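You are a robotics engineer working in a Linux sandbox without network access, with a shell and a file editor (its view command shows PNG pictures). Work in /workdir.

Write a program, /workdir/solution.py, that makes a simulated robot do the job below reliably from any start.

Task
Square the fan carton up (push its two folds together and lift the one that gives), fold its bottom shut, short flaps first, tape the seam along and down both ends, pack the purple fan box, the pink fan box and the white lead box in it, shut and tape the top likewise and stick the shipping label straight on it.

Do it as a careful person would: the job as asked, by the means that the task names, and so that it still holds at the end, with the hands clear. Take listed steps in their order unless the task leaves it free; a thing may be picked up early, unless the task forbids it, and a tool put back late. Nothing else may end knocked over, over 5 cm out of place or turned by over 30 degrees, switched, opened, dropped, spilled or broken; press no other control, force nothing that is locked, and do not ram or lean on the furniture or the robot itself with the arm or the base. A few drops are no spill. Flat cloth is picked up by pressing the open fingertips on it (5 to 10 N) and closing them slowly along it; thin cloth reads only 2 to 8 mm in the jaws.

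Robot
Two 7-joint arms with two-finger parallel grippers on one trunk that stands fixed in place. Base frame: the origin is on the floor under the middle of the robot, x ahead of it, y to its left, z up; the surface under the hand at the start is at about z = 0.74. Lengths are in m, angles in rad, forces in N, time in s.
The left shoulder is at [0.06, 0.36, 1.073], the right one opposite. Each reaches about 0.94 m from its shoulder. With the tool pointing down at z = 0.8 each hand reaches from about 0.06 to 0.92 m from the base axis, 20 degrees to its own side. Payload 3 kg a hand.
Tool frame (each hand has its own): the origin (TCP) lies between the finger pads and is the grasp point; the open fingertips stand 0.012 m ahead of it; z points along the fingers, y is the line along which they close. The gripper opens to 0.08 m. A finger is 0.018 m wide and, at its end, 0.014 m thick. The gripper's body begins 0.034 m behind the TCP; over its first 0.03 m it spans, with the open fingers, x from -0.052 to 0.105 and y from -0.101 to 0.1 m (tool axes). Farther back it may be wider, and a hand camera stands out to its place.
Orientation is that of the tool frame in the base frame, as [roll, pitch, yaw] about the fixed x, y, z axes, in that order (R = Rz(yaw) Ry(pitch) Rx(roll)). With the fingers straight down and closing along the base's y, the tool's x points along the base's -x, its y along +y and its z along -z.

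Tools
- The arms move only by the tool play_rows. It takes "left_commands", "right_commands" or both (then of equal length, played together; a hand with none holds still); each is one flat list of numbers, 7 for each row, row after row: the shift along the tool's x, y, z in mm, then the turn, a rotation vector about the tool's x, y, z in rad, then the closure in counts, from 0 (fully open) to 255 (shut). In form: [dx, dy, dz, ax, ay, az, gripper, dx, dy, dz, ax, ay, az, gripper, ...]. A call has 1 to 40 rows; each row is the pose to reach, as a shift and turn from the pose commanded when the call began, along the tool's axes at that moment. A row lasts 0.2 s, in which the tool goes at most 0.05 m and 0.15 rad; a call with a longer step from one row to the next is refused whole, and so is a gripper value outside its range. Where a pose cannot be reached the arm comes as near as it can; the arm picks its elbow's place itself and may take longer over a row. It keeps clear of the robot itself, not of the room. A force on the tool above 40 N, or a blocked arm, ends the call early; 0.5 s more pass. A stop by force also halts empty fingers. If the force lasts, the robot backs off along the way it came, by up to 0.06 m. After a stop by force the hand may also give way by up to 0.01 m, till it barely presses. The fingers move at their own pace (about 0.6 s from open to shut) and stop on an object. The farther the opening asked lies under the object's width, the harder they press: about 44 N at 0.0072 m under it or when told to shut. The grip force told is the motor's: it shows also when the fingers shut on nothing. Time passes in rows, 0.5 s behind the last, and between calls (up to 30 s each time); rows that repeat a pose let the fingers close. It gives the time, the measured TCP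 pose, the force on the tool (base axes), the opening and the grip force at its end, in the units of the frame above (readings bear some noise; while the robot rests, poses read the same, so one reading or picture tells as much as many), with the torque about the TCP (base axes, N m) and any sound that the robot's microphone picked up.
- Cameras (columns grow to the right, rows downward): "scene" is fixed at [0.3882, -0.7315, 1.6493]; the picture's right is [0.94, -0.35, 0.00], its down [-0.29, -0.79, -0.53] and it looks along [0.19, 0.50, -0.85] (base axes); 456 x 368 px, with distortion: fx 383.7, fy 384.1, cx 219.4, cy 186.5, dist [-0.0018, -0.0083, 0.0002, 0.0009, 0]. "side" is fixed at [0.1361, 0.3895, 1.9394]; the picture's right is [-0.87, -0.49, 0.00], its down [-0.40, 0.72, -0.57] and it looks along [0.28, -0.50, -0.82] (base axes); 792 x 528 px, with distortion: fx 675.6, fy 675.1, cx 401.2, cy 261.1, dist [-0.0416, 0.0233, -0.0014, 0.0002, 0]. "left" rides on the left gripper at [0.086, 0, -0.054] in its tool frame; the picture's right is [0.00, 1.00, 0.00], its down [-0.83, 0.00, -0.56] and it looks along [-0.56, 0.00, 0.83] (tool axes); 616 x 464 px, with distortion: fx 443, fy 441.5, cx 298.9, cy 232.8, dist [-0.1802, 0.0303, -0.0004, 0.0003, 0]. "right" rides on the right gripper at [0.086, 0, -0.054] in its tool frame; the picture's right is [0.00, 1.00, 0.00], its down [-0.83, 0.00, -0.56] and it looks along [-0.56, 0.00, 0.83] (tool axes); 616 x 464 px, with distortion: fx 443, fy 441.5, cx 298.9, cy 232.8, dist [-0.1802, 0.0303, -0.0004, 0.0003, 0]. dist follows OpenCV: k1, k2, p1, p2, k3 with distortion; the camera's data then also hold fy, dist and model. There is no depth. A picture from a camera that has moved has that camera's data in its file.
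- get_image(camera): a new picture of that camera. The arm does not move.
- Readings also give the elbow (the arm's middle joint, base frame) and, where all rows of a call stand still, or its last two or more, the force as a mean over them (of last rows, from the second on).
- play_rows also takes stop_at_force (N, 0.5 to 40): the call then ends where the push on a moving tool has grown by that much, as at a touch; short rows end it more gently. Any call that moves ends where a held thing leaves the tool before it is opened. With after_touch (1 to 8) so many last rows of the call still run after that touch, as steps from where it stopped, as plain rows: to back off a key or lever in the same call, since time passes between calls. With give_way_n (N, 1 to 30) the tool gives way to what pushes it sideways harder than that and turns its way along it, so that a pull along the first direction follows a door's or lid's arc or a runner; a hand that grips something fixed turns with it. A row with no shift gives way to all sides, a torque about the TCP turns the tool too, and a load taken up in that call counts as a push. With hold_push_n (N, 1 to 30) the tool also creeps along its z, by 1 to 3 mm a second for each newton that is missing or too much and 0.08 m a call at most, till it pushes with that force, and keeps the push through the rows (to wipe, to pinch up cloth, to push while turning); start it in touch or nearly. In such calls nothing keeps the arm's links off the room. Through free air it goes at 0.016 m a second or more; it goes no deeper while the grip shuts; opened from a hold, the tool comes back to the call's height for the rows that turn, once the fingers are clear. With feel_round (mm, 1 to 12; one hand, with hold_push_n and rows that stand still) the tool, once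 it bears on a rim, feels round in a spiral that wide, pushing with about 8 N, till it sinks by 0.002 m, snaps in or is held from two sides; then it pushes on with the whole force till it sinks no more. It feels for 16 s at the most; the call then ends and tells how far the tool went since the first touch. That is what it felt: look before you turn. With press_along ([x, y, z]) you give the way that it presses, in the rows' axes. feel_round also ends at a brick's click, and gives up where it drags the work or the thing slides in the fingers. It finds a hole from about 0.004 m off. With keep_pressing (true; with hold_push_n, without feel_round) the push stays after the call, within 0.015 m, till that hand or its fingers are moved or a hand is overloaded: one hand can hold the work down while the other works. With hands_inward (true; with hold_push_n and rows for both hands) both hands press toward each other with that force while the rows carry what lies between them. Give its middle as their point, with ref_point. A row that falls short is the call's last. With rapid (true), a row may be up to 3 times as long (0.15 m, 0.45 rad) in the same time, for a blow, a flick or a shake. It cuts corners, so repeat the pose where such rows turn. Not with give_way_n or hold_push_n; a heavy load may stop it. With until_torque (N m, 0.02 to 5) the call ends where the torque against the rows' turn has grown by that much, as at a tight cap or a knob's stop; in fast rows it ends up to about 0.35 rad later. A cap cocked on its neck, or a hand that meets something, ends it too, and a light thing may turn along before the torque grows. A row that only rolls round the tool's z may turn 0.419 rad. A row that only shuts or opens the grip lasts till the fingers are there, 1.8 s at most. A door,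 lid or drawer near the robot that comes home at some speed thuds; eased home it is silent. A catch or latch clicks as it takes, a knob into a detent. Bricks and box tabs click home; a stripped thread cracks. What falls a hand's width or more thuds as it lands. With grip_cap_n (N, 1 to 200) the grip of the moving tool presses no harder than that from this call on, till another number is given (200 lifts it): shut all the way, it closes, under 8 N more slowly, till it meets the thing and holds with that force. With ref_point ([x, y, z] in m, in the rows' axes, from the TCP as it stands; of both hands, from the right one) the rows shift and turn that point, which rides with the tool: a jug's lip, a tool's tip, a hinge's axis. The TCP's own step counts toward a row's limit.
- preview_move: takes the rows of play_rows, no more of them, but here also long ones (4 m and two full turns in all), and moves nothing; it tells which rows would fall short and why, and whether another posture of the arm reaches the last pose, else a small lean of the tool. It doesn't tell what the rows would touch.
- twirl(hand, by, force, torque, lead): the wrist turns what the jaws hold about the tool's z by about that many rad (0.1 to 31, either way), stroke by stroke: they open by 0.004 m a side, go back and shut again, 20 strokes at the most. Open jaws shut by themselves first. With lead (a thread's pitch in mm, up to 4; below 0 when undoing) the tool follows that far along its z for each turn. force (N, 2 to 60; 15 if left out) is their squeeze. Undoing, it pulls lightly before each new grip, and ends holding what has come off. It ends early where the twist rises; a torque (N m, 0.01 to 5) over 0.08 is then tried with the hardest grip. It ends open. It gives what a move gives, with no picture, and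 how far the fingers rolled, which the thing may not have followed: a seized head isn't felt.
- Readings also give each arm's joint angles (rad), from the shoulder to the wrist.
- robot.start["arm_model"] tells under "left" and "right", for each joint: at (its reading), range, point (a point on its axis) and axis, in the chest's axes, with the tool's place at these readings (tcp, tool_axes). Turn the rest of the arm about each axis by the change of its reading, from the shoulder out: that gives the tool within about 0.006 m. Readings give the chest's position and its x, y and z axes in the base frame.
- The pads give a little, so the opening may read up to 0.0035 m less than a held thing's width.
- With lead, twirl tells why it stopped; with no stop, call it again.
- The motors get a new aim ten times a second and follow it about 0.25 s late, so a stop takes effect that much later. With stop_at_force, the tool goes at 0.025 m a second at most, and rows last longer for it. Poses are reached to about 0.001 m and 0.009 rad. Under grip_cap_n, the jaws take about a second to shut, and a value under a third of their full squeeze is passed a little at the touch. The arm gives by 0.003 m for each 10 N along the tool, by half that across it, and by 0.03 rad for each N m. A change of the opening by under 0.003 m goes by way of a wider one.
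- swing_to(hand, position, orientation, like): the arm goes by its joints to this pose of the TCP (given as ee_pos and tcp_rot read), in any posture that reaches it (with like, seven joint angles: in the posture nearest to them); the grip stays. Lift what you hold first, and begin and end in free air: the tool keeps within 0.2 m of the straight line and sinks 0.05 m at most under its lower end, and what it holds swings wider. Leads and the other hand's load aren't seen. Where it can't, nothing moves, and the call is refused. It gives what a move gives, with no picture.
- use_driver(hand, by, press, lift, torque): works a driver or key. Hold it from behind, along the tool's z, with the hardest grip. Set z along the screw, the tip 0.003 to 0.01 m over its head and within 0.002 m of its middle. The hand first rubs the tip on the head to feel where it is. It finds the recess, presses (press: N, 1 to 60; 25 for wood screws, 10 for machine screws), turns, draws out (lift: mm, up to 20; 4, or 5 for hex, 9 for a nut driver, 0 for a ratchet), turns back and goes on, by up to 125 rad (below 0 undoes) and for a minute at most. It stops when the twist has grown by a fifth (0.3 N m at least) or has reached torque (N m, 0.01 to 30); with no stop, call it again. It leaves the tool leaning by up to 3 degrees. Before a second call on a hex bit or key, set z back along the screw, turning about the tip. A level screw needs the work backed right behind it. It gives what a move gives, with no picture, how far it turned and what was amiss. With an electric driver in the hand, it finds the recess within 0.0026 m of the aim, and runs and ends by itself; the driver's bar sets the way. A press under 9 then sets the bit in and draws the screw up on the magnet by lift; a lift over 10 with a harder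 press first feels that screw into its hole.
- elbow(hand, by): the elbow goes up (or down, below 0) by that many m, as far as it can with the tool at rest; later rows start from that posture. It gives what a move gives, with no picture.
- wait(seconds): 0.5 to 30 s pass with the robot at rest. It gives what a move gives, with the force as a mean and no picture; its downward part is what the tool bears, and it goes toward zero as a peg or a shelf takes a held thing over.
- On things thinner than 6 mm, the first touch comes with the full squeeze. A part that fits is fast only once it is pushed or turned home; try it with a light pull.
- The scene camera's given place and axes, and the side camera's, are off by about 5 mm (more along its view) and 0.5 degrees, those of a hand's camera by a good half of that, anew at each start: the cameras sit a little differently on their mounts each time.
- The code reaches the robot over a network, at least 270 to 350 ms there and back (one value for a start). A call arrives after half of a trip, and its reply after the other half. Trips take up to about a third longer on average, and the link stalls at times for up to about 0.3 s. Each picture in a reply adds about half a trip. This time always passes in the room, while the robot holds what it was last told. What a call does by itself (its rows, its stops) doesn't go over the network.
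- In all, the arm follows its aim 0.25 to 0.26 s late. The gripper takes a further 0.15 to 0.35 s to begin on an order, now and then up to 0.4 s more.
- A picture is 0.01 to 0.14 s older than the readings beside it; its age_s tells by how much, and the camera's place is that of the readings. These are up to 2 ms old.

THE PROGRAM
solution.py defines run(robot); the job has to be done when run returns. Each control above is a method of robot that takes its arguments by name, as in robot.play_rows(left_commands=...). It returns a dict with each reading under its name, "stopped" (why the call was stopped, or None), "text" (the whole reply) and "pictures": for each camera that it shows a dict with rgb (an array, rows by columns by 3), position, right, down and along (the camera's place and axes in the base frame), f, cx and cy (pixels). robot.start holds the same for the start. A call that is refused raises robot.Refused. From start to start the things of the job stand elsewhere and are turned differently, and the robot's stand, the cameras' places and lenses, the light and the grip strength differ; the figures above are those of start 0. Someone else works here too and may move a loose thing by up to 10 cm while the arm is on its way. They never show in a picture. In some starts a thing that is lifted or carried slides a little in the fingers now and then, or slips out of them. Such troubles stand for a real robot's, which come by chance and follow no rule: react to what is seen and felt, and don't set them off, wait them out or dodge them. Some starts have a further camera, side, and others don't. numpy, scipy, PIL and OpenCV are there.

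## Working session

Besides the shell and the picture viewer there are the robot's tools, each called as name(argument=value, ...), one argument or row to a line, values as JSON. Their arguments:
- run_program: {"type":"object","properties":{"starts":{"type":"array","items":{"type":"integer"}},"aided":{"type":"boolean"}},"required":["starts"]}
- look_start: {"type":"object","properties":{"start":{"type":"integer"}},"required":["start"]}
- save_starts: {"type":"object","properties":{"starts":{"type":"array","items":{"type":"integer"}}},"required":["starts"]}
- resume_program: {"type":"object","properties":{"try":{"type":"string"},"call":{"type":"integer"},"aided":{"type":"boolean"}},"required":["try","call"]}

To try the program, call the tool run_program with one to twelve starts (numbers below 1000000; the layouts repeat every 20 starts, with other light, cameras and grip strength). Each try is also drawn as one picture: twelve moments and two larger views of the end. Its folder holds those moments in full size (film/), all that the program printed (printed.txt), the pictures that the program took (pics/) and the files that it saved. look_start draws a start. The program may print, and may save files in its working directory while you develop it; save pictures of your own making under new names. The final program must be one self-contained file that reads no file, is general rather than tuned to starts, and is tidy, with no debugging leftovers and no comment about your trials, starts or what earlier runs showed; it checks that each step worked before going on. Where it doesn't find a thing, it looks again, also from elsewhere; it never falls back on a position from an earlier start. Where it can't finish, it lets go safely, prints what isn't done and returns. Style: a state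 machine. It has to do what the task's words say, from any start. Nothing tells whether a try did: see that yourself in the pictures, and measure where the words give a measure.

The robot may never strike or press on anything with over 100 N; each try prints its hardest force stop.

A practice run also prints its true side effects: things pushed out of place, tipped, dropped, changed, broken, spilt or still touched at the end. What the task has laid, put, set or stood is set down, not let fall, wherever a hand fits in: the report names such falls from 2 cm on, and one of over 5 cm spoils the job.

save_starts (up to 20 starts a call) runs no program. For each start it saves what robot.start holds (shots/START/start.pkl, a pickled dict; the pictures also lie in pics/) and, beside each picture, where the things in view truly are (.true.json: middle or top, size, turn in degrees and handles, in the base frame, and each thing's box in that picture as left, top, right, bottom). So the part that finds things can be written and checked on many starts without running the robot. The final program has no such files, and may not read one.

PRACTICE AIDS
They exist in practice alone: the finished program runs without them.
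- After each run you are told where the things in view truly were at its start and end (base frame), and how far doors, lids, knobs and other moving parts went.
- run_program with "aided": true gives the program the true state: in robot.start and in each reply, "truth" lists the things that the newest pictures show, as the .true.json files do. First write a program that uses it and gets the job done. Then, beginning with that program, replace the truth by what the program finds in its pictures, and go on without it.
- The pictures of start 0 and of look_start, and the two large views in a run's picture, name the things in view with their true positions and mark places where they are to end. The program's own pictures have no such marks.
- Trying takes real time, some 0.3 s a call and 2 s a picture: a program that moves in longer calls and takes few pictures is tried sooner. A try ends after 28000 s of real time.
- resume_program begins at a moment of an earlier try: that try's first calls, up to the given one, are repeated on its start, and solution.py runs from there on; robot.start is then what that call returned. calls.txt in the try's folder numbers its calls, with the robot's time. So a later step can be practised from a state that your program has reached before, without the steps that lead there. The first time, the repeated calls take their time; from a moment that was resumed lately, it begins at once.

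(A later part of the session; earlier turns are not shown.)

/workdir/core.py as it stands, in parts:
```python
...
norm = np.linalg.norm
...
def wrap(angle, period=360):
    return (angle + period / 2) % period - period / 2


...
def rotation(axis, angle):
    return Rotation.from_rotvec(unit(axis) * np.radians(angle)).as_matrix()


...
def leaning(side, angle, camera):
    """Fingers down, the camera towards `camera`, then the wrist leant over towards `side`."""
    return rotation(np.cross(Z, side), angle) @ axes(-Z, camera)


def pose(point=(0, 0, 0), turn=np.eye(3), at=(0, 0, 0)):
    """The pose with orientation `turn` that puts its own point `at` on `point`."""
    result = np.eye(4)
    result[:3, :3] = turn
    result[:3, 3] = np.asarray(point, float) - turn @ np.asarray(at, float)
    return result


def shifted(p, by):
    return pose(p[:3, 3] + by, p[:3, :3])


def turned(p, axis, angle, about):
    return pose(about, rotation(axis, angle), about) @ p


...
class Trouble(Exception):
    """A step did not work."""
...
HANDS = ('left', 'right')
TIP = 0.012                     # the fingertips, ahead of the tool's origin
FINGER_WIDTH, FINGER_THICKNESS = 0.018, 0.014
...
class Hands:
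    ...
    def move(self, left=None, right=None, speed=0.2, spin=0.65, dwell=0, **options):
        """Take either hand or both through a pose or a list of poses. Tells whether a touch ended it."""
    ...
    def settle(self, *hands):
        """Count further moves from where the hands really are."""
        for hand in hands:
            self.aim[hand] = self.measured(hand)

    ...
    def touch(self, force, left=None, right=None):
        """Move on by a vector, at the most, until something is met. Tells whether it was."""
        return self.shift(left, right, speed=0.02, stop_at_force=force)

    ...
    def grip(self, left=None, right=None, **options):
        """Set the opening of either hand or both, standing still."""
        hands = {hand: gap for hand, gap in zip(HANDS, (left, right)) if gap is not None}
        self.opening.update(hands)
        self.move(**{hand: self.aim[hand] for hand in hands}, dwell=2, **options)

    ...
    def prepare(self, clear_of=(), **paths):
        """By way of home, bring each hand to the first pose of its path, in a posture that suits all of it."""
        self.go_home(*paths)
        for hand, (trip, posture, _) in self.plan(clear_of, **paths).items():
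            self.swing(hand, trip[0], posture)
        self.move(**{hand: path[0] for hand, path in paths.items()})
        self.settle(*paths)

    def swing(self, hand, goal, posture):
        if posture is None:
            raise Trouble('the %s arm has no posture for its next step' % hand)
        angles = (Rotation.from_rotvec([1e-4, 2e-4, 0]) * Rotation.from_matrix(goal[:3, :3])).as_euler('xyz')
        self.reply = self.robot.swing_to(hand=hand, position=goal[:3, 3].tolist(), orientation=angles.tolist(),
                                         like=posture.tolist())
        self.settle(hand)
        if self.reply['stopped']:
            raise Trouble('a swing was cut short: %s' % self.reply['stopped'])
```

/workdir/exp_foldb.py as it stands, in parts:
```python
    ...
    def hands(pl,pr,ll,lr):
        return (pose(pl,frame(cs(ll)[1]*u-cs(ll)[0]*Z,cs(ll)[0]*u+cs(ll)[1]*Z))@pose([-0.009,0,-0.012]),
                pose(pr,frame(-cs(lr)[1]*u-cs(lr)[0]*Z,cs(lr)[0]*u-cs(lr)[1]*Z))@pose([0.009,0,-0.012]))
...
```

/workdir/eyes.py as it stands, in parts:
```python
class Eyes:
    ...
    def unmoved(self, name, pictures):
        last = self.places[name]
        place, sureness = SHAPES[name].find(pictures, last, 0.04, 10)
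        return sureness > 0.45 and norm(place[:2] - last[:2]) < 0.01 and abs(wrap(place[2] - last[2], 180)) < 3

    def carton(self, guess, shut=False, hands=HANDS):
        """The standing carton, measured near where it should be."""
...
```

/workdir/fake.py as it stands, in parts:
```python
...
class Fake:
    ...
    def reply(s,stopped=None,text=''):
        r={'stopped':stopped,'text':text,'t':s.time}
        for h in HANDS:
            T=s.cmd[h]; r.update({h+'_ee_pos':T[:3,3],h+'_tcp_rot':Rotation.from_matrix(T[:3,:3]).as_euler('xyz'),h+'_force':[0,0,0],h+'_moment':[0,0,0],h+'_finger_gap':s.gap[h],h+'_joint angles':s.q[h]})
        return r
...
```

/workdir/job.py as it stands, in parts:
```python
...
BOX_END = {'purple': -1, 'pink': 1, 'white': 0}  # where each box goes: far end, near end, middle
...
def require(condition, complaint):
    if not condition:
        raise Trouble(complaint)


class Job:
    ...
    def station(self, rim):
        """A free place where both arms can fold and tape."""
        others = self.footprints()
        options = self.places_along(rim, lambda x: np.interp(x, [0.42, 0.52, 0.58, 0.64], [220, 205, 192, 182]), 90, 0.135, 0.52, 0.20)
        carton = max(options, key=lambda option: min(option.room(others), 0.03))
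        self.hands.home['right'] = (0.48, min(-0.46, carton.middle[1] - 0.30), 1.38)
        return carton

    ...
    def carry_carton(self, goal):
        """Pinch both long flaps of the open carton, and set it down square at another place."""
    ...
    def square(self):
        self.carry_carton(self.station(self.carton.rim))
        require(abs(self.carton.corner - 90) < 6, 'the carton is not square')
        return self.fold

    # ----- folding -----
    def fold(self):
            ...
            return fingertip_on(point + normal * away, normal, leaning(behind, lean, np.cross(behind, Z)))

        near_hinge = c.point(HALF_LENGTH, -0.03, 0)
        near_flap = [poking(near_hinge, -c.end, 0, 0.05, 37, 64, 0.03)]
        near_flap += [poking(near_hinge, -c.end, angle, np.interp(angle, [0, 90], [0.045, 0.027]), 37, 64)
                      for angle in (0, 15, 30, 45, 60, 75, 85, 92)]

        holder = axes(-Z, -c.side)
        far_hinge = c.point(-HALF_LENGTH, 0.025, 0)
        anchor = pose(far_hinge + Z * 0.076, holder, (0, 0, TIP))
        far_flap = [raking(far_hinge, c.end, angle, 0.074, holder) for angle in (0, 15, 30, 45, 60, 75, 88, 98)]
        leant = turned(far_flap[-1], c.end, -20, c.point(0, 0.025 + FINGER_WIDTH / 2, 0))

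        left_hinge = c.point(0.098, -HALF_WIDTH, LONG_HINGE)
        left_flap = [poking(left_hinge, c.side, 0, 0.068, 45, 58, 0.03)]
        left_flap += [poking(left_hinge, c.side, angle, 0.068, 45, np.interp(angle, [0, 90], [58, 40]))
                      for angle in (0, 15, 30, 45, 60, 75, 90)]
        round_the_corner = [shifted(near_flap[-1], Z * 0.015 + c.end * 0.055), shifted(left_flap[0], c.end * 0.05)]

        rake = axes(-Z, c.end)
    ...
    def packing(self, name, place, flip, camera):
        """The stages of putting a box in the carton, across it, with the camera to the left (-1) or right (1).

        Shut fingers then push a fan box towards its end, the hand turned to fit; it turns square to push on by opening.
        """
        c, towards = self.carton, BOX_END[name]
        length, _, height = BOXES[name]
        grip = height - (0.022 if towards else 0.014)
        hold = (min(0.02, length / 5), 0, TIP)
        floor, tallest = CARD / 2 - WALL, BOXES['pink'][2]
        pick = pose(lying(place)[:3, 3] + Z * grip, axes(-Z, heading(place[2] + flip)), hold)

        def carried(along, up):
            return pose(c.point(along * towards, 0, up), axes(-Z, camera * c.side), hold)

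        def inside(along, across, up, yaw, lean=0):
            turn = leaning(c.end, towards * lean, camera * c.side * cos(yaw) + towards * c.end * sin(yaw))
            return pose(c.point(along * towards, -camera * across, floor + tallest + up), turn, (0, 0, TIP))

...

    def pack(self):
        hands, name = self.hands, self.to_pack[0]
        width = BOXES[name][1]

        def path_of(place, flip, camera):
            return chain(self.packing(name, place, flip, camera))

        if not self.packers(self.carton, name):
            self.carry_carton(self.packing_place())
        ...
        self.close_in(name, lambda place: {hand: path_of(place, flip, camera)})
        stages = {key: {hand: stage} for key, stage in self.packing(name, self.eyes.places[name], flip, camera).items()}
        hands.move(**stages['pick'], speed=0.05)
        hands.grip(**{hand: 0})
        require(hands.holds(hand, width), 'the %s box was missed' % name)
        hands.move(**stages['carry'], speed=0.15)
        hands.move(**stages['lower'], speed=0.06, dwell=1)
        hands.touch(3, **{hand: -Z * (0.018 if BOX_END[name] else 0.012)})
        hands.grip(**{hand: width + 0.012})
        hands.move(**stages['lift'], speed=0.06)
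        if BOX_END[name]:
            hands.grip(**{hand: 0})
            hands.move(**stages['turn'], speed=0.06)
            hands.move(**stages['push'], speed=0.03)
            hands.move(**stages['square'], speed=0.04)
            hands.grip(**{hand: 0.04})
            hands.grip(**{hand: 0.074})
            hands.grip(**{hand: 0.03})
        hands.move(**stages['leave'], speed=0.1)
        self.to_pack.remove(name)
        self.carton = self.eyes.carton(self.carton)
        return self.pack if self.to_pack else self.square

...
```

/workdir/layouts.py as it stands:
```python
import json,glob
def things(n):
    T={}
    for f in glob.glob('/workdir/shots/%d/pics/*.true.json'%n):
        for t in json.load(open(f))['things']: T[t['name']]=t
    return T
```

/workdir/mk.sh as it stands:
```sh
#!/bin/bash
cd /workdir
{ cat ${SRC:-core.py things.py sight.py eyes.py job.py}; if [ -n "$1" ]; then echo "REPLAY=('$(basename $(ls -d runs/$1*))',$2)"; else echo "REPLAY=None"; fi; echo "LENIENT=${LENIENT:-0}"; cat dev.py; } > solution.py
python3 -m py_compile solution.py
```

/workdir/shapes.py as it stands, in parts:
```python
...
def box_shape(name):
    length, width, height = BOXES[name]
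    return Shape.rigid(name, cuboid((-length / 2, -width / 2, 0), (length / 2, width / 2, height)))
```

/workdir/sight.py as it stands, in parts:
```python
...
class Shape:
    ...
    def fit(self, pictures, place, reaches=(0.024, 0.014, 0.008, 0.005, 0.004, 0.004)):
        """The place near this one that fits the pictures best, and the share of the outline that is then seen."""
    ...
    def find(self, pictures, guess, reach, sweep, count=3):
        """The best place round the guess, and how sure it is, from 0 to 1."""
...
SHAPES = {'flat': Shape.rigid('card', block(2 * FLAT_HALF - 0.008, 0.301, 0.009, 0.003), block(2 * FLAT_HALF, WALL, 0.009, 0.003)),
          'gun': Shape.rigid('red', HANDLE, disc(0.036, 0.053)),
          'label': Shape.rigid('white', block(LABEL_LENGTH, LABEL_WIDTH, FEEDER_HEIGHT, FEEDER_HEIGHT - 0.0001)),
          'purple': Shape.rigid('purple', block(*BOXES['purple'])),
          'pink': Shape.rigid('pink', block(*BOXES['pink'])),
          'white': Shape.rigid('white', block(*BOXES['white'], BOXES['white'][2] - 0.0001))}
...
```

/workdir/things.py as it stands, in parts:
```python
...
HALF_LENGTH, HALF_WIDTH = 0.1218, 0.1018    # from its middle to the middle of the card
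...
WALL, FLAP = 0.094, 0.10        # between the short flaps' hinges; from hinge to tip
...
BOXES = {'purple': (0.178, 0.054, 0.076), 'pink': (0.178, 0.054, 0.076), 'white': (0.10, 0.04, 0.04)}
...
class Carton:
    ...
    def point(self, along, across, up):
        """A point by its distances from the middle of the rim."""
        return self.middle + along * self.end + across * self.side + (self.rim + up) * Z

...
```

```bash
cd /workdir && cat sight.py; cat fake.py
```

```text
# ---------------------------------------------------------------------------
# Seeing. A thing is a few convex parts of one paint; it is found by fitting their outline to pictures.
# ---------------------------------------------------------------------------

LENS = np.array([0.086, 0, -0.054])     # a hand's camera, in the tool's frame
LENS_TILT = 34.2                        # between the fingers and its axis
FREE_TILT = 28                          # between the fingers and the middle of its free view
# Red over green and blue over green, as logarithms and against the table's; and how far they may be off.
PAINTS = {'card': (0.34, -0.46, 0.29), 'tape': (0.46, -0.66, 0.19), 'red': (1.0, -0.08, 0.42),
          'purple': (0.13, 0.26, 0.13), 'pink': (0.32, 0.09, 0.14), 'white': (0.05, -0.02, 0.14), 'table': (0, 0, 0.1)}


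def watching(target, side, height, tilt):
    """The pose from which a hand's camera looks at a point, from `height` above it and `tilt` towards `side`."""
    return pose(target + (Z + side * np.tan(np.radians(tilt))) * height, leaning(side, tilt - FREE_TILT, side), LENS)


def tones(rgb):
    red, green, blue = cv2.split(np.log(cv2.GaussianBlur(rgb.astype(np.float32), (0, 0), 0.9) + 4))
    return np.dstack([red - green, blue - green, green])


def table_tone(rgb):
    """The commonest greyish tone of a picture."""
    tone = tones(rgb).reshape(-1, 3)
    middle = np.array([-0.03, -0.04, np.median(tone[:, 2])])
    for spread in (0.25, 0.12, 0.06):
        near = (norm(tone[:, :2] - middle[:2], axis=1) < spread) & (abs(tone[:, 2] - middle[2]) < 0.5)
        middle = np.median(tone[near], axis=0)
    return middle


class Picture:
    def __init__(self, data, mount, grey, gap):
        self.told = pose(data['position'], np.column_stack([data['right'], data['down'], data['along']]))
        self.mount = mount
        self.focus, self.centre = np.array([data['f'], data['fy']]), np.array([data['cx'], data['cy']])
        self.lens = data['dist']
        self.tone = (tones(data['rgb']) - grey).astype(np.float32)
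        self.free = np.ones(self.tone.shape[:2], np.float32)
        tool = pose(self.eye, rotation(self.turn[:, 0], LENS_TILT) @ axes(self.turn[:, 2], -self.turn[:, 1]), LENS)
        for side in (-1, 1):
            finger = [(x, side * (gap / 2 + y), z) for x in (-0.012, 0.012)
                      for y, z in ((-0.002, TIP + 0.002), (0.016, TIP + 0.002), (0.028, -0.02), (0.028, -0.034), (-0.002, -0.034))]
            cv2.fillConvexPoly(self.free, cv2.convexHull(self.project(placed(finger, tool)).astype(np.int32)), 0)
        self.plain = cv2.cvtColor(data['rgb'], cv2.COLOR_RGB2GRAY)

    @property
    def eye(self):
        return (self.told @ self.mount.correction)[:3, 3]

    @property
    def turn(self):
        return (self.told @ self.mount.correction)[:3, :3]

    def landmarks(self):
        """The rays to the picture's telling spots, in the camera's axes, and what each spot looks like."""
        spots, looks = cv2.SIFT_create(1500, contrastThreshold=0.02).detectAndCompute(self.plain, self.free.astype(np.uint8))
        if len(spots) < 2:
            return np.empty((0, 3)), np.empty((0, 128), np.float32)
        bent = (np.array([[spot.pt] for spot in spots]) - 0.25 - self.centre) / self.focus
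        straight = cv2.undistortPoints(bent, np.eye(3), np.array(self.lens))[:, 0]
        return np.column_stack([straight, np.ones(len(spots))]), looks

    def project(self, points):
        x, y, z = np.moveaxis((points - self.eye) @ self.turn, -1, 0)
        x, y = x / np.maximum(z, 0.005), y / np.maximum(z, 0.005)
        k1, k2, p1, p2, k3 = self.lens
        r = np.minimum(x * x + y * y, 2)
        swell = 1 + r * (k1 + r * (k2 + r * k3))
        bent = [x * swell + 2 * p1 * x * y + p2 * (r + 2 * x * x), y * swell + p1 * (r + 2 * y * y) + 2 * p2 * x * y]
        return np.stack(bent, axis=-1) * self.focus + self.centre

    def cast(self, points, height):
        """Where the rays through these points meet a level plane."""
        return self.eye + (points - self.eye) * (height - self.eye[2]) / (points[:, 2:] - self.eye[2])

    def likeness(self, paint):
        """For each pixel, from 0 to 1, how like the paint it is; NaN where the fingers are."""
        red, blue, spread = PAINTS[paint]
        alike = 1 / (1 + (np.hypot(self.tone[..., 0] - red, self.tone[..., 1] - blue) / spread) ** 6)
        if paint == 'white':
            alike *= np.clip((self.tone[..., 2] - 0.07) / 0.25, 0, 1)
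        if paint == 'table':
            alike *= self.tone[..., 2] > -0.6
        return np.where(self.free > 0, alike, np.nan).astype(np.float32)

    def sample(self, image, points):
        pixels = self.project(points).astype(np.float32)
        return cv2.remap(image, pixels[..., 0], pixels[..., 1], cv2.INTER_LINEAR, borderValue=np.nan)

    def share(self, paint, points):
        """How much of these points shows the paint."""
        seen = self.sample(self.likeness(paint), np.array([points]))
        return np.nan_to_num(seen).sum() / max(np.isfinite(seen).sum(), 0.3 * len(points))

    def plan_view(self, paint, height, low, high, step):
        """The likeness on a level rectangle, with x along the rows; and the points of it."""
        xs, ys = np.meshgrid(np.arange(low[0], high[0], step), np.arange(low[1], high[1], step), indexing='ij')
        grid = np.dstack([xs, ys, np.full_like(xs, height)])
        return self.sample(self.likeness(paint), grid), grid

    def outline(self, parts):
        """Points along the outline of these parts, as weights of all their corners, and a step outward from each."""
        corners, weights, onward, owners, rings = np.vstack(parts), [], [], [], []
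        one, first = np.eye(len(corners)), 0
        for k, part in enumerate(parts):
            shadow = self.cast(part, TABLE)[:, :2].astype(np.float32)
            ring = cv2.convexHull(shadow, returnPoints=False)[:, 0]
            rings.append(shadow[ring])
            for a, b in zip(first + ring, first + np.roll(ring, -1)):
                count = int(norm(corners[a] - corners[b]) / 0.005) + 1
                weights += [one[a] + (one[b] - one[a]) * (i + 0.5) / count for i in range(count)]
                onward += [corners[b] - corners[a]] * count
                owners += [k] * count
            first += len(part)
        points = np.array(weights) @ corners
        outward = np.cross(points - self.eye, onward)
        outward /= norm(outward, axis=1, keepdims=True) + 1e-12
        beyond = self.cast(points + outward * 0.004, TABLE)
        bare = [all(cv2.pointPolygonTest(ring, (x, y), False) < 0 for ring in rings) for x, y, _ in beyond]
        return np.array(weights)[bare], outward[bare]


class Mount:
    """How a hand's camera really sits: so that the rays to a spot from two of its pictures meet."""

    def __init__(self):
        self.views, self.sightings = [], []
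        self.correction = np.eye(4)

    def learn(self, picture):
        rays, looks = picture.landmarks()
        for camera, old_rays, old_looks in self.views:
            if len(rays) and len(old_rays) and norm((camera - picture.told)[:3, 3]) > 0.05:
                self.sightings += [(camera, old_rays[best.trainIdx], picture.told, rays[best.queryIdx])
                                   for best, second in cv2.BFMatcher().knnMatch(looks, old_looks, k=2)
                                   if best.distance < 0.75 * second.distance]
        self.views.append((picture.told, rays, looks))
        if len(self.sightings) < 60:
            return
        first, first_ray, second, second_ray = map(np.array, zip(*self.sightings))

        def correction(errors):
            return pose(errors[:3] * 0.003, Rotation.from_rotvec(errors[3:] * 0.005).as_matrix())

        def misses(errors):
            a, b = first @ correction(errors), second @ correction(errors)
            u, v = (a[:, :3, :3] @ first_ray[..., None])[..., 0], (b[:, :3, :3] @ second_ray[..., None])[..., 0]
            across_u, across_v = np.cross(u, (b - a)[:, :3, 3]), np.cross(v, (b - a)[:, :3, 3])
            return picture.focus[0] * (across_u * v).sum(1) / np.sqrt((across_u ** 2 + across_v ** 2).sum(1))

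        errors, missed = np.zeros(6), misses(np.zeros(6))
        slopes = np.array([misses(nudge) - missed for nudge in np.eye(6)]).T
        for pixels in np.geomspace(8, 0.8, 20):
            trust = 1 / (1 + ((missed + slopes @ errors) / pixels) ** 2) ** 2
            errors = -np.linalg.solve(slopes.T * trust @ slopes + pixels ** 2 * np.eye(6), slopes.T * trust @ missed)
        self.correction = correction(errors)


class Shape:
    """`parts(place)` gives the corners of each convex part; `units` are small steps of each number of a place."""

    def __init__(self, paint, parts, units=(0.001, 0.001, 0.5)):
        self.paint, self.parts, self.units = paint, parts, np.array(units)

    @classmethod
    def rigid(cls, paint, *parts):
        return cls(paint, lambda place: [placed(part, lying(place)) for part in parts])

    @classmethod
    def carton(cls, rim, shut):
        """Its place is x, y, direction and corner, and then how far each flap leans in, unless they are shut."""
        def parts(place):
            carton = Carton(*place[:4], rim)
            return [carton.walls()] + ([] if shut else carton.flaps(place[4:]))
        return cls('card', parts, (0.001, 0.001, 0.5, 0.5) + (() if shut else (0.5,) * 4))

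    def candidates(self, picture, guess, reach, sweep, count):
        """The places within `reach` and `sweep` of the guess where the picture has most of this shape, and how much."""
        top = np.vstack(self.parts(guess))[:, 2].max()
        size = norm(picture.cast(np.vstack(self.parts(guess)), top)[:, :2] - guess[:2], axis=1).max()
        step = max(0.004, size / 40)
        half = int(size / step) + 6
        view, grid = picture.plan_view(self.paint, top, guess[:2] - reach - half * step, guess[:2] + reach + half * step, step)
        without_print = binary_fill_holes(cv2.morphologyEx(np.nan_to_num(view), cv2.MORPH_CLOSE, np.ones((3, 3))) > 0.5)
        seen = np.isfinite(view).astype(np.float32)
        view = seen * (without_print - np.float32(0.4))

        def mean_under(mask):
            total, share = (cv2.matchTemplate(image, mask / mask.sum(), cv2.TM_CCORR) for image in (view, seen))
            return total / np.maximum(share, 0.5)

        found = []
        for turn in np.arange(-sweep, sweep + 1, 5):
            place = np.array([*guess[:2], guess[2] + turn, *guess[3:]])
            body = np.zeros((2 * half + 1,) * 2, np.float32)
            for part in self.parts(place):
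                shadow = (picture.cast(part, top)[:, :2] - guess[:2])[:, ::-1] / step + half
                cv2.fillConvexPoly(body, cv2.convexHull(shadow.round().astype(np.int32)), 1)
            match = mean_under(body) - mean_under(cv2.dilate(body, np.ones((7, 7))) - body)
            for i, j in np.argwhere((match == cv2.dilate(match, np.ones((9, 9)))) & (match > 0.3)):
                found.append((np.array([*grid[i + half, j + half, :2], *place[2:]]), match[i, j]))
        best = []
        for place, match in sorted(found, key=lambda entry: -entry[1]):
            if len(best) < count and all(norm((place - other)[:3] / [0.02, 0.02, 15]) > 1 for other, _ in best):
                best.append((place, match))
        return best

    def fit(self, pictures, place, reaches=(0.024, 0.014, 0.008, 0.005, 0.004, 0.004)):
        """The place near this one that fits the pictures best, and the share of the outline that is then seen."""
        place = np.array(place, float)
        likenesses = [picture.likeness(self.paint) for picture in pictures]
        for reach in reaches:
            parts = self.parts(place)
            corners = np.vstack(parts)
            nudged = np.array([np.vstack(self.parts(place + nudge)) - corners for nudge in np.diag(self.units)])
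            slopes, misses, strengths = [], [], []
            for picture, likeness in zip(pictures, likenesses):
                weights, outward = picture.outline(parts)
                points = weights @ corners
                step = norm(points - picture.eye, axis=1).mean() / picture.focus[0] / 2     # half a pixel
                offsets = np.arange(-int(reach / step) - 4, int(reach / step) + 5) * step
                across = picture.sample(likeness, points[:, None] + outward[:, None] * offsets[:, None])
                seen = np.isfinite(across[:, len(offsets) // 2])
                offsets = offsets[4:-4]
                drop = np.clip(np.nan_to_num(across[:, :-8] - across[:, 8:]), 0, 1) ** 2
                best = (drop * np.exp(-(offsets / reach) ** 2)).argmax(1)
                drop *= abs(np.arange(len(offsets)) - best[:, None]) <= 4
                misses.append((drop @ offsets / (drop.sum(1) + 1e-9))[seen])
                strengths.append(np.clip(drop.max(1) * 4, 0, 1)[seen])
                slopes.append(((weights @ nudged) * outward).sum(2).T[seen])
            slopes, misses, strengths = np.vstack(slopes), np.hstack(misses), np.hstack(strengths)
            change = np.zeros(len(place))
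            for _ in range(5):
                trust = strengths / (1 + ((misses - slopes @ change) / (reach / 2)) ** 2) ** 2
                change = np.linalg.solve(slopes.T * trust @ slopes + 1e-7 * np.eye(len(place)), slopes.T * trust @ misses)
            place += change * self.units
        return place, (strengths * (abs(misses - slopes @ change) < 0.003)).sum() / max(len(misses), 25)

    def find(self, pictures, guess, reach, sweep, count=3):
        """The best place round the guess, and how sure it is, from 0 to 1."""
        best = (None, 0)
        for picture in pictures:
            for place, match in self.candidates(picture, np.array(guess, float), np.array(reach), sweep, count):
                place, seen = self.fit([picture], place)
                best = max(best, (place, np.sqrt(seen * match)), key=lambda entry: entry[1])
        return best if best[0] is None else (self.fit(pictures, best[0], (0.008, 0.005, 0.005))[0], best[1])


SHAPES = {'flat': Shape.rigid('card', block(2 * FLAT_HALF - 0.008, 0.301, 0.009, 0.003), block(2 * FLAT_HALF, WALL, 0.009, 0.003)),
          'gun': Shape.rigid('red', HANDLE, disc(0.036, 0.053)),
          'label': Shape.rigid('white', block(LABEL_LENGTH, LABEL_WIDTH, FEEDER_HEIGHT, FEEDER_HEIGHT - 0.0001)),
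          'purple': Shape.rigid('purple', block(*BOXES['purple'])),
          'pink': Shape.rigid('pink', block(*BOXES['pink'])),
          'white': Shape.rigid('white', block(*BOXES['white'], BOXES['white'][2] - 0.0001))}


def table_edge(pictures):
    """The x at which the table's top begins."""
    views = [picture.plan_view('table', TABLE, (0.1, -0.6), (0.8, 0.5), 0.004) for picture in pictures]
    rows = np.hstack([view for view, _ in views])
    is_table = np.nansum(rows, axis=1) > 0.25 * np.isfinite(rows).sum(1) + 1
    begins = np.flatnonzero(np.convolve(is_table, np.ones(8), 'valid') == 8)
    return views[0][1][begins[0], 0, 0] if len(begins) and begins[0] else None
"""offline kinematic check:  python3 fake.py [layouts]"""
import pickle,sys,json,os,warnings; warnings.simplefilter('ignore')
for f in ('core.py','things.py','sight.py','eyes.py','job.py','layouts.py'): exec(open('/workdir/'+f).read())
np.set_printoptions(precision=2,suppress=True,linewidth=170)
def boxpts(x,y,z,n=(2,5,3)): return np.array([[a,b,c] for a in np.linspace(*x,n[0]) for b in np.linspace(*y,n[1]) for c in np.linspace(*z,n[2])])/1000
HANDP=np.vstack([boxpts((-20,20),(-102,102),(-35,-100),(2,9,3)),boxpts((-52,-28),(-15,15),(-44,-85),(2,2,2)),np.array([[x,y,z] for x,z in((93,-48),(110,-70),(93,-84),(76,-62),(55,-80)) for y in(-13,13)])/1000])
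GUNP=np.array([[-107+55*cos(a),60+55*sin(a),z] for a in range(0,360,30) for z in(-27,27)]+[[13*cos(a),13*sin(a),z] for a in range(0,360,90) for z in(-27,27)]+[[-297,33,0],[-240,33,0]])/1000
def spheres(arm,q,gap,gun):
    p,R,P,A=arm.chain(q[None]); p,R,P,A=p[0],R[0],P[0],A[0]
    f=np.array([[x,s*(gap/2+t),z] for x in(-.009,.009) for s in(-1,1) for t,z in((.014,.012),(.026,-.025))])
    H=np.vstack([HANDP,f]+([(inv(GUN_GRIP)@np.c_[GUNP,np.ones(len(GUNP))].T).T[:,:3]] if gun else []))@R.T+p
    d=A[4]*np.sign(A[4]@(P[3]-P[4]))
    L=[P[0]+(P[2]-P[0])*s for s in(.5,.75,1)]+[P[3]]+[P[4]+d*s for s in(.38,.3,.22,.14,.07,0)]+[p-R[:,2]*s for s in(.14,.2,.24)]
    r=[.065]*4+[.06]*6+[.046,.05,.045]
    return np.vstack([L,H]),np.r_[r,np.zeros(len(H))],len(L)
def boxdist(P,c,yaw,size):
    d=np.abs((P-c)@axes(Z,heading(yaw)))-np.array(size)/2
    return norm(np.maximum(d,0),axis=1)+np.minimum(d.max(1),0)
class Fake:
    class Refused(Exception): pass
    def __init__(s,n):
        s.start=pickle.load(open('/workdir/shots/%d/start.pkl'%n,'rb')); s.T=T=layout(n); s.arms={h:Arm(s.start,h) for h in HANDS}
        s.q={h:np.array(s.start[h+'_joint angles']) for h in HANDS}; s.gap={h:.08 for h in HANDS}; s.cmd={h:s.fk(h) for h in HANDS}
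        s.obs={k:(np.array(t['centre']),t['yaw'],t['size']) for k,t in T.items() if isinstance(t,dict) and 'size' in t and 'centre' in t and k not in('fan carton','leaflet','shipping label') and t['size'][2]<0.2}
        e=T['edge']; s.obs['table']=(np.array([e+.4,0,.715]),0,(.8,2,.05)); s.obs['wall']=(np.array([.5,T['red tape gun']['centre'][1]-.27-.5,1]),0,(3,1,3))
        s.obs['leaflet']=None
        s.gun=False; s.reset(); s.time=0; s.job=None; s.skip=set()
    def reset(s): s.w={}
    def note(s,k,v,what):
        if v<s.w.get(k,(9,))[0]:
            f=sys._getframe(1)
            while f and not isinstance(f.f_locals.get('self'),(Job,Eyes)): f=f.f_back
            s.w[k]=(v,what+'@%s%d'%(f.f_code.co_name[:3],f.f_lineno))
    def fk(s,h): p,R,_,_=s.arms[h].chain(s.q[h][None]); return pose(p[0],R[0])
    def check(s,hands,tag=''):
        S={h:spheres(s.arms[h],s.q[h],s.gap[h],s.gun and h=='right') for h in HANDS}
        for h in hands:
            a=s.arms[h]; m=np.minimum(s.q[h]-a.low,a.high-s.q[h]); s.note(h[0]+'J',m.min(),'j%d'%(m.argmin()+1)+tag)
            P,r,nl=S[h]
            for k,o in s.obs.items():
                if k in s.skip or (k=='red tape gun' and s.gun): continue
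                d=(off_segment(P*[1,0,1],np.array([s.T['leaf'],0,.74]),np.array([s.T['leaf']+.097,0,1.005])) if o is None else boxdist(P,*o))-r
                if k=='red tape gun':
                    Q=(P-o[0])@axes(Z,heading(o[1]))-[.035,.009,0]
                    d=np.minimum(np.maximum(norm(Q[:,:2],axis=1)-.055,Q[:,2]-.027),np.minimum(boxdist(Q,np.array([-.125,-.027,0]),0,(.131,.022,.03)),boxdist(Q,np.array([.06,-.052,0]),0,(.12,.044,.056))))-r
                if k=='table': d=d[:nl+len(HANDP)]
                i=d.argmin(); s.note(h[0]+'C',d[i],k.split()[0]+(':link%d'%i if i<nl else ':h%d'%(i-nl))+tag)
            c=getattr(s.job,'carton',None)
            if c is not None:
                top=c.rim+(FLAP if getattr(s,'open',True) else .01); n=len(P) if tag or getattr(s,'transit',0) else nl-4
                d=boxdist(P[:n],c.middle+Z*top/2,c.direction,(.247,.207,top))-r[:n]; s.note(h[0]+'C',d.min(),'carton:%d'%d.argmin()+tag)
        if s.gun:
            a=s.arms['right']; _,_,P,A=a.chain(s.q['right'][None]); tip=(s.fk('right')@[.115,0,0,1])[:3]
            s.note('rC',min(off_segment(tip,a.shoulder,P[0,2]),off_segment(tip,a.shoulder-.085*A[0,1],a.shoulder+.085*A[0,1]))-.085,'handle'+tag)
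        nl=S['left'][2]
        for h,o in (HANDS,HANDS[::-1]):
            P,r,_=S[h]; d=norm(P[:,None]-S[o][0][:nl],axis=2)-r[:,None]-S[o][1][:nl]; i,j=np.unravel_index(d.argmin(),d.shape); s.note('AA',d.min(),'%s%d/%d'%(h[0],i,j)+tag)
            T=s.fk(o); Q=(P-T[:3,3])@T[:3,:3]
            for nm,c,z in (('body',(0,0,-.0675),(.04,.204,.065)),('back',(-.04,0,-.065),(.024,.03,.041)),('cam',(.093,0,-.066),(.034,.026,.036)),('fing',(0,0,-.012),(.018,s.gap[o]+.04,.047))):
                d=boxdist(Q,np.array(c),0,z)-r; s.note('HH',d.min(),'%s%d/%s'%(h[0],d.argmin(),nm)+tag)
    def reply(s,stopped=None,text=''):
        r={'stopped':stopped,'text':text,'t':s.time}
        for h in HANDS:
            T=s.cmd[h]; r.update({h+'_ee_pos':T[:3,3],h+'_tcp_rot':Rotation.from_matrix(T[:3,:3]).as_euler('xyz'),h+'_force':[0,0,0],h+'_moment':[0,0,0],h+'_finger_gap':s.gap[h],h+'_joint angles':s.q[h]})
        return r
    def play_rows(s,stop_at_force=None,**kw):
        rows={h:np.reshape(kw[h+'_commands'],(-1,7)) for h in HANDS if h+'_commands' in kw}; base=dict(s.cmd); n=len(next(iter(rows.values())))
        if stop_at_force: n=(n+1)//2
        for k in range(n):
            for h,R in rows.items():
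                s.cmd[h]=base[h]@pose(R[k,:3]/1000,Rotation.from_rotvec(R[k,3:6]).as_matrix()); s.gap[h]=.08*(1-R[k,6]/255)
                q,e,_,_=s.arms[h].solve(s.q[h][None],s.cmd[h],4); s.q[h]=q[0]; s.note(h[0]+'E',-e[0],str(s.cmd[h][:3,3]))
            if k%2==0 or k==n-1: s.check(rows)
        s.time+=n*.2+.9
        return s.reply(*(('touch','as much as was asked') if stop_at_force else ()))
    def wait(s,seconds): s.time+=seconds; return s.reply()
    def swing_to(s,hand,position,orientation,like):
        q0=s.q[hand]; s.cmd[hand]=pose(position,Rotation.from_euler('xyz',orientation).as_matrix())
        for t in np.linspace(0,1,9): s.q[hand]=q0+(np.array(like)-q0)*t; s.check([hand],'~')
        if os.environ.get('V'): print('      swing',hand,np.array(like))
        s.time+=4; return s.reply()
    def report(s):
        o=[]
        for k,lim in(('lE',-.002),('rE',-.002),('lJ',.08),('rJ',.08),('lC',.008),('rC',.008),('AA',.02),('HH',.01)):
            if k in s.w and s.w[k][0]<lim: o.append('%s %.3f %s'%(k,*s.w[k]))
        s.reset(); return '; '.join(o)
def layout(n):
    T=things(n); x=json.load(open('/workdir/extra.json')).get(str(n),{}) if os.path.exists('/workdir/extra.json') else {}
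    for k,v in x.items(): T.setdefault(k,v)
    if 'fan carton' not in T: T['fan carton']=dict(centre=[.55,-.25,.742],yaw=-90)
    c=np.array(T['fan carton']['centre']); u=heading(T['fan carton']['yaw'])
    if 'red tape gun' not in T: T['red tape gun']=dict(centre=list(c+u*.43+Z*.027),yaw=0,size=[.31,.128,.058])
    if 'label feeder' not in T: L=T['shipping label']; T['label feeder']=dict(centre=list(np.array(L['centre'])+.026*heading(L['yaw']+90)-Z*.038),yaw=L['yaw'],size=[.12,.118,.075])
    if 'edge' not in T: T['edge']=T['red scrap tray']['centre'][0]-.29 if 'red scrap tray' in T else T['leaflet']['centre'][0]-.527 if 'leaflet' in T else T['label feeder']['centre'][0]-.34
    T['leaf']=T['leaflet']['centre'][0]-.097 if 'leaflet' in T else T['edge']+.42
    return T
exec(open('/workdir/fakejob.py').read())
```

```bash
cd /workdir && cat fakejob.py | head -70; python3 - <<'E'
import re
s=open('core.py').read()
s=s.replace("""        self.move(**{hand: path[0] for hand, path in paths.items()})
        self.settle(*paths)
""","""        self.move(**{hand: path[0] for hand, path in paths.items()}, dwell=2)
""")
s=s.replace("""        self.settle(hand)
        if self.reply['stopped']:
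            raise Trouble('a swing""","""        self.aim[hand] = goal
        if self.reply['stopped']:
            self.settle(*HANDS)
            raise Trouble('a swing""")
open('core.py','w').write(s)
s=open('eyes.py').read()
s=s.replace("""        place, sureness = SHAPES[name].find(pictures, last, 0.04, 10)
        return sureness > 0.45 and norm(place[:2] - last[:2]) < 0.01 and abs(wrap(place[2] - last[2], 180)) < 3
""","""        place, seen = SHAPES[name].fit(pictures, last, (0.012, 0.008, 0.005))
        return seen > 0.45 and norm((place - last) / [0.008, 0.008, 3]) < 1
""")
open('eyes.py','w').write(s)
s=open('job.py').read()
s=s.replace("""        far_hinge = c.point(-HALF_LENGTH, 0.025, 0)""","""        far_hinge = c.point(-HALF_LENGTH, 0.016, 0)""")
s=s.replace("""leant = turned(far_flap[-1], c.end, -20, c.point(0, 0.025 + FINGER_WIDTH / 2, 0))""","""leant = turned(far_flap[-1], c.end, -32, c.point(0, 0.016 + FINGER_WIDTH / 2, 0))""")
s=s.replace("""        self.carry_carton(self.station(self.carton.rim))
        require(abs(self.carton.corner - 90) < 6, 'the carton is not square')
        return self.fold
""","""        goal = self.station(self.carton.rim)
        for _ in range(3):
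            self.carry_carton(goal)
            if abs(self.carton.corner - 90) < 3:
                break
        require(abs(self.carton.corner - 90) < 6, 'the carton is not square')
        return self.fold
""")
old=s[s.index("        Shut fingers then push a fan box"):s.index("        c, towards = self.carton, BOX_END[name]")]
s=s.replace(old,'''        The hand only fits in the middle. From there a fan box is shoved towards its end: by rolling the open hand,
        then with shut fingers behind it, and at last by opening them.
        """
''')
old=s[s.index("        def inside(along, across, up, yaw, lean=0):"):s.index("    def pack(self):")]
s=s.replace(old,'''        def inside(along, up, roll, pad=0):
            """The fingertips, or the pad this far behind their middle, over the boxes' tops; the wrist rolled back."""
            turn = rotation(np.cross(c.end, Z), towards * roll) @ leaning(-camera * c.side, 10, camera * c.side)
            behind = -towards * np.sign(turn[:, 1] @ c.end) * pad
            return pose(c.point(along * towards, 0, floor + tallest + up), turn, (0, behind, TIP))

        over, rest = carried(0, FLAP + 0.025 + grip), floor + max(grip, tallest - 0.043)
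        stages = dict(reach=[pick @ pose((0.04, 0, -0.25)), shifted(pick, Z * 0.055)],
                      pick=[pick],
                      carry=[shifted(pick, Z * (over[2, 3] - pick[2, 3])), over],
                      lower=[carried(0, rest + 0.010)])
        if towards:
            pad = width / 2 + 0.005
            stages.update(shove=[inside(-pad, -0.016, 0, pad), inside(0.011, -0.013, 19, pad), inside(0.007, 0.012, 17, pad),
                                 inside(0, 0.014, 0)],
                          behind=[inside(-0.019, 0.008, -10)],
                          push=[inside(-0.019, -0.016, -10), inside(0.011, -0.016, 0)],
                          leave=[inside(0, -0.010, 0), carried(0, floor + tallest + 0.03), over])
        else:
            stages.update(leave=[over])
        return stages

''')
s=s.replace("        length, _, height = BOXES[name]\n","        length, width, height = BOXES[name]\n")
old=s[s.index("        hands.grip(**{hand: width + 0.012})"):s.index("        hands.move(**stages['leave'], speed=0.1)")]
s=s.replace(old,'''        hands.grip(**{hand: width + 0.01})
        if BOX_END[name]:
            hands.move(**stages['shove'], speed=0.03, spin=0.3)
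            hands.grip(**{hand: 0})
            hands.move(**stages['behind'], speed=0.04, dwell=2)
            require(not hands.touch(4, **{hand: -Z * 0.024}), 'the %s box was not shoved aside' % name)
            hands.move(**stages['push'], speed=0.03, spin=0.3)
            hands.grip(**{hand: 0.04})
            hands.grip(**{hand: 0.072})
            hands.grip(**{hand: 0.03})
''')
open('job.py','w').write(s)
E
```

```text
def require(*a): pass
NAMES=dict(purple='purple fan box',pink='pink fan box',white='white lead box',label='shipping label')
def truth_place(T,name):
    if name=='gun': g=T['red tape gun']; return np.array([*(np.array(g['centre'])+.035*heading(g['yaw'])+.009*heading(g['yaw']+90))[:2],g['yaw']])
    if name=='flat': c=T['fan carton']; return np.array([*(np.array(c['centre'])+.1*heading(c['yaw']))[:2],c['yaw']])
    t=T[NAMES[name]]; return np.array([*t['centre'][:2],180+wrap(t['yaw']+90-180,180)])
Eyes.shoot=lambda s,*h:[]
def _spot(s,name,*a): s.places.setdefault(name,truth_place(s.robot.T,name)); return True
Eyes.spot=_spot; Eyes.unmoved=lambda *a:True
Shape.find=lambda s,p,g,*a:(np.array(g)*([1,1,1,1]+[0]*(len(g)-4)),1)
_prep=Hands.prepare
def prep(s,**k):
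    r=s.robot; r.transit=1
    if 'clear_of' in k: r.open=False
    try: _prep(s,**k)
    finally: r.transit=0
    if os.environ.get('V'): print('   ',sys._getframe(1).f_code.co_name,list(k),r.report())
Hands.prepare=prep
Hands.bear=lambda s,*a,**k:0.0
_take,_put=Job.take_gun,Job.put_gun
def take(s): r=s.hands.robot; r.skip={'red tape gun'}; _take(s); r.gun=True; r.skip=set()
def put(s,place):
    r=s.hands.robot; r.skip={'red tape gun'}; _put(s,place); r.gun=False; r.skip=set(); r.obs['red tape gun']=(np.array([*place[:2],.769])-.035*heading(place[2])-.009*heading(place[2]+90),*r.obs['red tape gun'][1:])
Job.take_gun,Job.put_gun=take,put
def one(n):
    global table_edge
    r=Fake(n); j=r.job=Job(r); table_edge=lambda p:r.T['edge']-.006; out='%2d'%n; st=j.survey; info=''; r.open=True
    while st:
        ph=st.__name__; r.skip=set()
        if ph=='pack': ph=j.to_pack[0]; r.obs.pop(NAMES[ph]); r.open=True
        if ph=='label': r.skip={'label feeder'}
        if ph=='stand_up': r.job=None
        try: st=st()
        except Trouble as e: out+='\n     %s TROUBLE %s'%(ph,e); break
        r.job=j
        p='%.2f,%.2f,%d'%tuple(j.carton.place[:3]) if j.carton else ''
        if not info.endswith(p): info+=' %s:%s'%(ph[:3],p)
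        w=r.report()
        if w: out+='\n     %s: %s'%(ph,w)
        if ph==os.environ.get('END'): break
    return out[:2]+info+' t=%.0f'%r.time+out[2:]
if __name__=='__main__':
    from multiprocessing import Pool
    with Pool(2) as p:
        for o in p.imap(one,[int(a) for a in sys.argv[1:]] or range(20)): print(o)
```

```bash
cd /workdir && export OMP_NUM_THREADS=1 OPENBLAS_NUM_THREADS=1 && LENIENT=1 ./mk.sh && time python3 fake.py 6 2
```

```text
 6 sta:0.52,-0.16,221 squ:0.52,-0.12,205 tur:0.48,-0.15,180 squ:0.52,-0.12,205 t=921
     label: AA 0.010 l39/8@lab583
 2 sta:0.53,-0.24,221 squ:0.54,-0.19,201 tur:0.53,-0.23,180 squ:0.54,-0.12,201 t=953
real	0m42.126s
user	1m17.159s
sys	0m0.256s
```

run_program(
  starts=[26,22],
  aided=true,
)

```text
start 26: the program ran to its end; ended at 104 s after 43 calls; force stops 0; side effects: none; picture: runs/044_start26/film.png
truly, at the start (base frame, m): purple fan box middle [0.504, 0.169, 0.778], turned -97.0 degrees; fan carton inside top [0.422, -0.122, 0.843], turned -80.0 degrees; pink fan box middle [0.569, 0.272, 0.778], turned 77.0 degrees; white lead box middle [0.448, 0.082, 0.76], turned -79.0 degrees; shipping label middle [0.679, 0.138, 0.815], turned -103.0 degrees; red scrap tray middle [0.648, 0.425, 0.755], turned -90.0 degrees; new impeller middle [0.523, 0.465, 0.752], turned -90.0 degrees; label feeder middle [0.704, 0.132, 0.777], turned -103.0 degrees; fan carton left wall middle [0.462, -0.094, 0.749], turned to 2.0 degrees (shut 90.0, open 0.0); fan carton left top flap middle [0.558, -0.077, 0.749], turned to 0.0 degrees (shut 90.0, open 0.0); fan carton front top flap middle [0.566, -0.096, 0.742], turned to 0.0 degrees (shut 90.0, open 0.0); fan carton back wall middle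 [0.502, -0.31, 0.753], turned to 178.0 degrees (shut 90.0, open 0.0); fan carton back top flap middle [0.601, -0.292, 0.753], turned to 0.0 degrees (shut 90.0, open 0.0); fan carton right wall middle [0.505, -0.33, 0.745], turned to 2.0 degrees (shut 90.0, open 0.0); fan carton right top flap middle [0.601, -0.313, 0.745], turned to -0.0 degrees (shut 90.0, open 0.0); broken impeller middle [0.443, 0.545, 0.752], turned -90.0 degrees
truly, at the end (base frame, m): fan carton middle [0.461, -0.103, 0.742], turned -80.0 degrees; purple fan box middle [0.504, 0.169, 0.778], turned -97.0 degrees; fan carton inside top [0.417, -0.111, 0.843], turned -80.0 degrees; pink fan box middle [0.569, 0.272, 0.778], turned 77.0 degrees; white lead box middle [0.448, 0.082, 0.76], turned -79.0 degrees; shipping label middle [0.679, 0.138, 0.815], turned -103.0 degrees; fan carton back top flap middle [0.596, -0.282, 0.753], turned to 0.1 degrees (shut 90.0, open 0.0); fan carton right top flap middle [0.596, -0.302, 0.746], turned to 0.0 degrees (shut 90.0, open 0.0); fan carton left bottom flap middle [0.362, -0.1, 0.749], turned to 0.3 degrees (shut 90.0, open 0.0); fan carton front bottom flap middle [0.362, -0.121, 0.742], turned to 0.0 degrees (shut 90.0, open 0.0); fan carton back wall middle [0.497, -0.3, 0.753], turned to 177.8 degrees (shut 90.0, open 0.0); fan carton left wall middle [0.458, -0.083, 0.749], turned to 2.2 degrees (shut 90.0, open 0.0); fan carton right wall middle [0.5, -0.32, 0.746], turned to 2.2 degrees (shut 90.0, open 0.0); red tape gun middle [0.556, -0.524, 0.769], turned -5.0 degrees; leaflet middle [0.853, -0.303, 0.873], turned -93.0 degrees; fan carton back bottom flap middle [0.397, -0.318, 0.753], turned to 0.1 degrees (shut 90.0, open 0.0)
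truly, parts that move: fan carton left wall turns from 90 (shut) to 0 (open) degrees: 2 at the start, 2 to 16.6 on the way, 2.2 at the end; fan carton left top flap turns from 90 (shut) to 0 (open) degrees: 0 at the start, 0 to 0.2 on the way, 0.2 at the end; fan carton front top flap turns from 90 (shut) to 0 (open) degrees: 0 at the start, 0 to 0.1 on the way, 0.1 at the end; fan carton back wall turns from 90 (shut) to 0 (open) degrees: 178 at the start, 163.4 to 178 on the way, 177.8 at the end; fan carton back top flap turns from 90 (shut) to 0 (open) degrees: 0 at the start, 0 to 0.1 on the way, 0.1 at the end; fan carton right wall turns from 90 (shut) to 0 (open) degrees: 2 at the start, 2 to 16.6 on the way, 2.2 at the end; fan carton right top flap turns from 90 (shut) to 0 (open) degrees: -0 at the start, -0 to -0 on the way, 0 at the end; fan carton back bottom flap turns from 90 (shut) to 0 (open) degrees: 0 at the start, 0 to 0.1 on the way, 0.1 at the end
#0 survey
#12 make_room
#12 stand_up
#38 square
#42 ABORT a move was cut short: out of reach

start 22: the program ran to its end; ended at 489 s after 199 calls; force stops 1, the hardest at 40 N; side effects: none; picture: runs/044_start22/film.png
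truly, at the start (base frame, m): fan carton middle [0.561, -0.196, 0.742], turned -98.0 degrees; purple fan box middle [0.531, 0.086, 0.778], turned -91.0 degrees; fan carton inside top [0.517, -0.19, 0.843], turned -98.0 degrees; pink fan box middle [0.546, 0.26, 0.778], turned 10.0 degrees; white lead box middle [0.593, 0.004, 0.76], turned -83.0 degrees; shipping label middle [0.721, 0.049, 0.815], turned -94.0 degrees; fan carton back bottom flap middle [0.432, -0.38, 0.753], turned to 0.0 degrees (shut 90.0, open 0.0); label feeder middle [0.747, 0.047, 0.777], turned -94.0 degrees; fan carton back wall middle [0.533, -0.394, 0.753], turned to 178.0 degrees (shut 90.0, open 0.0); fan carton left bottom flap middle [0.467, -0.162, 0.749], turned to 0.0 degrees (shut 90.0, open 0.0); fan carton front bottom flap middle [0.461, -0.182, 0.742], turned to 0.0 degrees (shut 90.0, open 0.0); fan carton left wall middle [0.564, -0.176, 0.749], turned to 2.0 degrees (shut 90.0, open 0.0); fan carton right bottom flap middle [0.433, -0.4, 0.745], turned to -0.0 degrees (shut 90.0, open 0.0); fan carton right wall middle [0.53, -0.414, 0.745], turned to 2.0 degrees (shut 90.0, open 0.0); new impeller middle [0.573, 0.415, 0.752], turned -90.0 degrees; red scrap tray middle [0.698, 0.375, 0.755], turned -90.0 degrees
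truly, at the end (base frame, m): fan carton middle [0.534, -0.075, 0.785], turned -2.0 degrees; purple fan box middle [0.531, 0.086, 0.778], turned -91.0 degrees; fan carton inside top [0.531, -0.185, 0.8], turned -2.0 degrees; pink fan box middle [0.546, 0.26, 0.778], turned 10.0 degrees; white lead box middle [0.593, 0.004, 0.76], turned -83.0 degrees; shipping label middle [0.721, 0.049, 0.815], turned -94.0 degrees; fan carton front top flap middle [0.536, -0.024, 0.872], turned to 1.2 degrees (shut 90.0, open 0.0); fan carton right top flap middle [0.656, -0.115, 0.921], turned to -0.0 degrees (shut 90.0, open 0.0); label feeder middle [0.747, 0.047, 0.777], turned -94.0 degrees; fan carton left top flap middle [0.412, -0.108, 0.921], turned to 0.0 degrees (shut 90.0, open 0.0); fan carton back top flap middle [0.532, -0.173, 0.944], turned to 47.3 degrees (shut 90.0, open 0.0); fan carton front bottom flap middle [0.532, -0.152, 0.742], turned to 58.7 degrees (shut 90.0, open 0.0); fan carton right wall middle [0.654, -0.166, 0.838], turned to 89.6 degrees (shut 90.0, open 0.0); fan carton left wall middle [0.41, -0.159, 0.838], turned to 89.6 degrees (shut 90.0, open 0.0); fan carton right bottom flap middle [0.603, -0.19, 0.797], turned to 88.0 degrees (shut 90.0, open 0.0); fan carton left bottom flap middle [0.46, -0.185, 0.797], turned to 88.4 degrees (shut 90.0, open 0.0)
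truly, parts that move: fan carton back bottom flap turns from 90 (shut) to 0 (open) degrees: 0 at the start, -16.2 to 90.2 on the way, 52.2 at the end; fan carton back wall turns from 90 (shut) to 0 (open) degrees: 178 at the start, 45 to 178 on the way, 90.4 at the end; fan carton left bottom flap turns from 90 (shut) to 0 (open) degrees: 0 at the start, 0 to 96.9 on the way, 88.4 at the end; fan carton front bottom flap turns from 90 (shut) to 0 (open) degrees: 0 at the start, 0 to 90.2 on the way, 58.7 at the end; fan carton left wall turns from 90 (shut) to 0 (open) degrees: 2 at the start, 2 to 135 on the way, 89.6 at the end; fan carton right bottom flap turns from 90 (shut) to 0 (open) degrees: -0 at the start, -0 to 95.5 on the way, 88 at the end; fan carton right wall turns from 90 (shut) to 0 (open) degrees: 2 at the start, 2 to 135 on the way, 89.6 at the end; fan carton back top flap turns from 90 (shut) to 0 (open) degrees: 0 at the start, 0 to 89.9 on the way, 47.3 at the end
#0 survey
#12 make_room
#12 stand_up
#38 square
#70 fold
#98 fetch_gun
#107 tape
#144 return_gun
#151 turn_over
#174 pack
#180 WARN the flaps were missed
#198 ABORT a move was cut short: stopped in row 7 (left hand): the force on the tool passed its limit at 40 N (the readings are from after the stop); the commanded pose is now the measured one
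```

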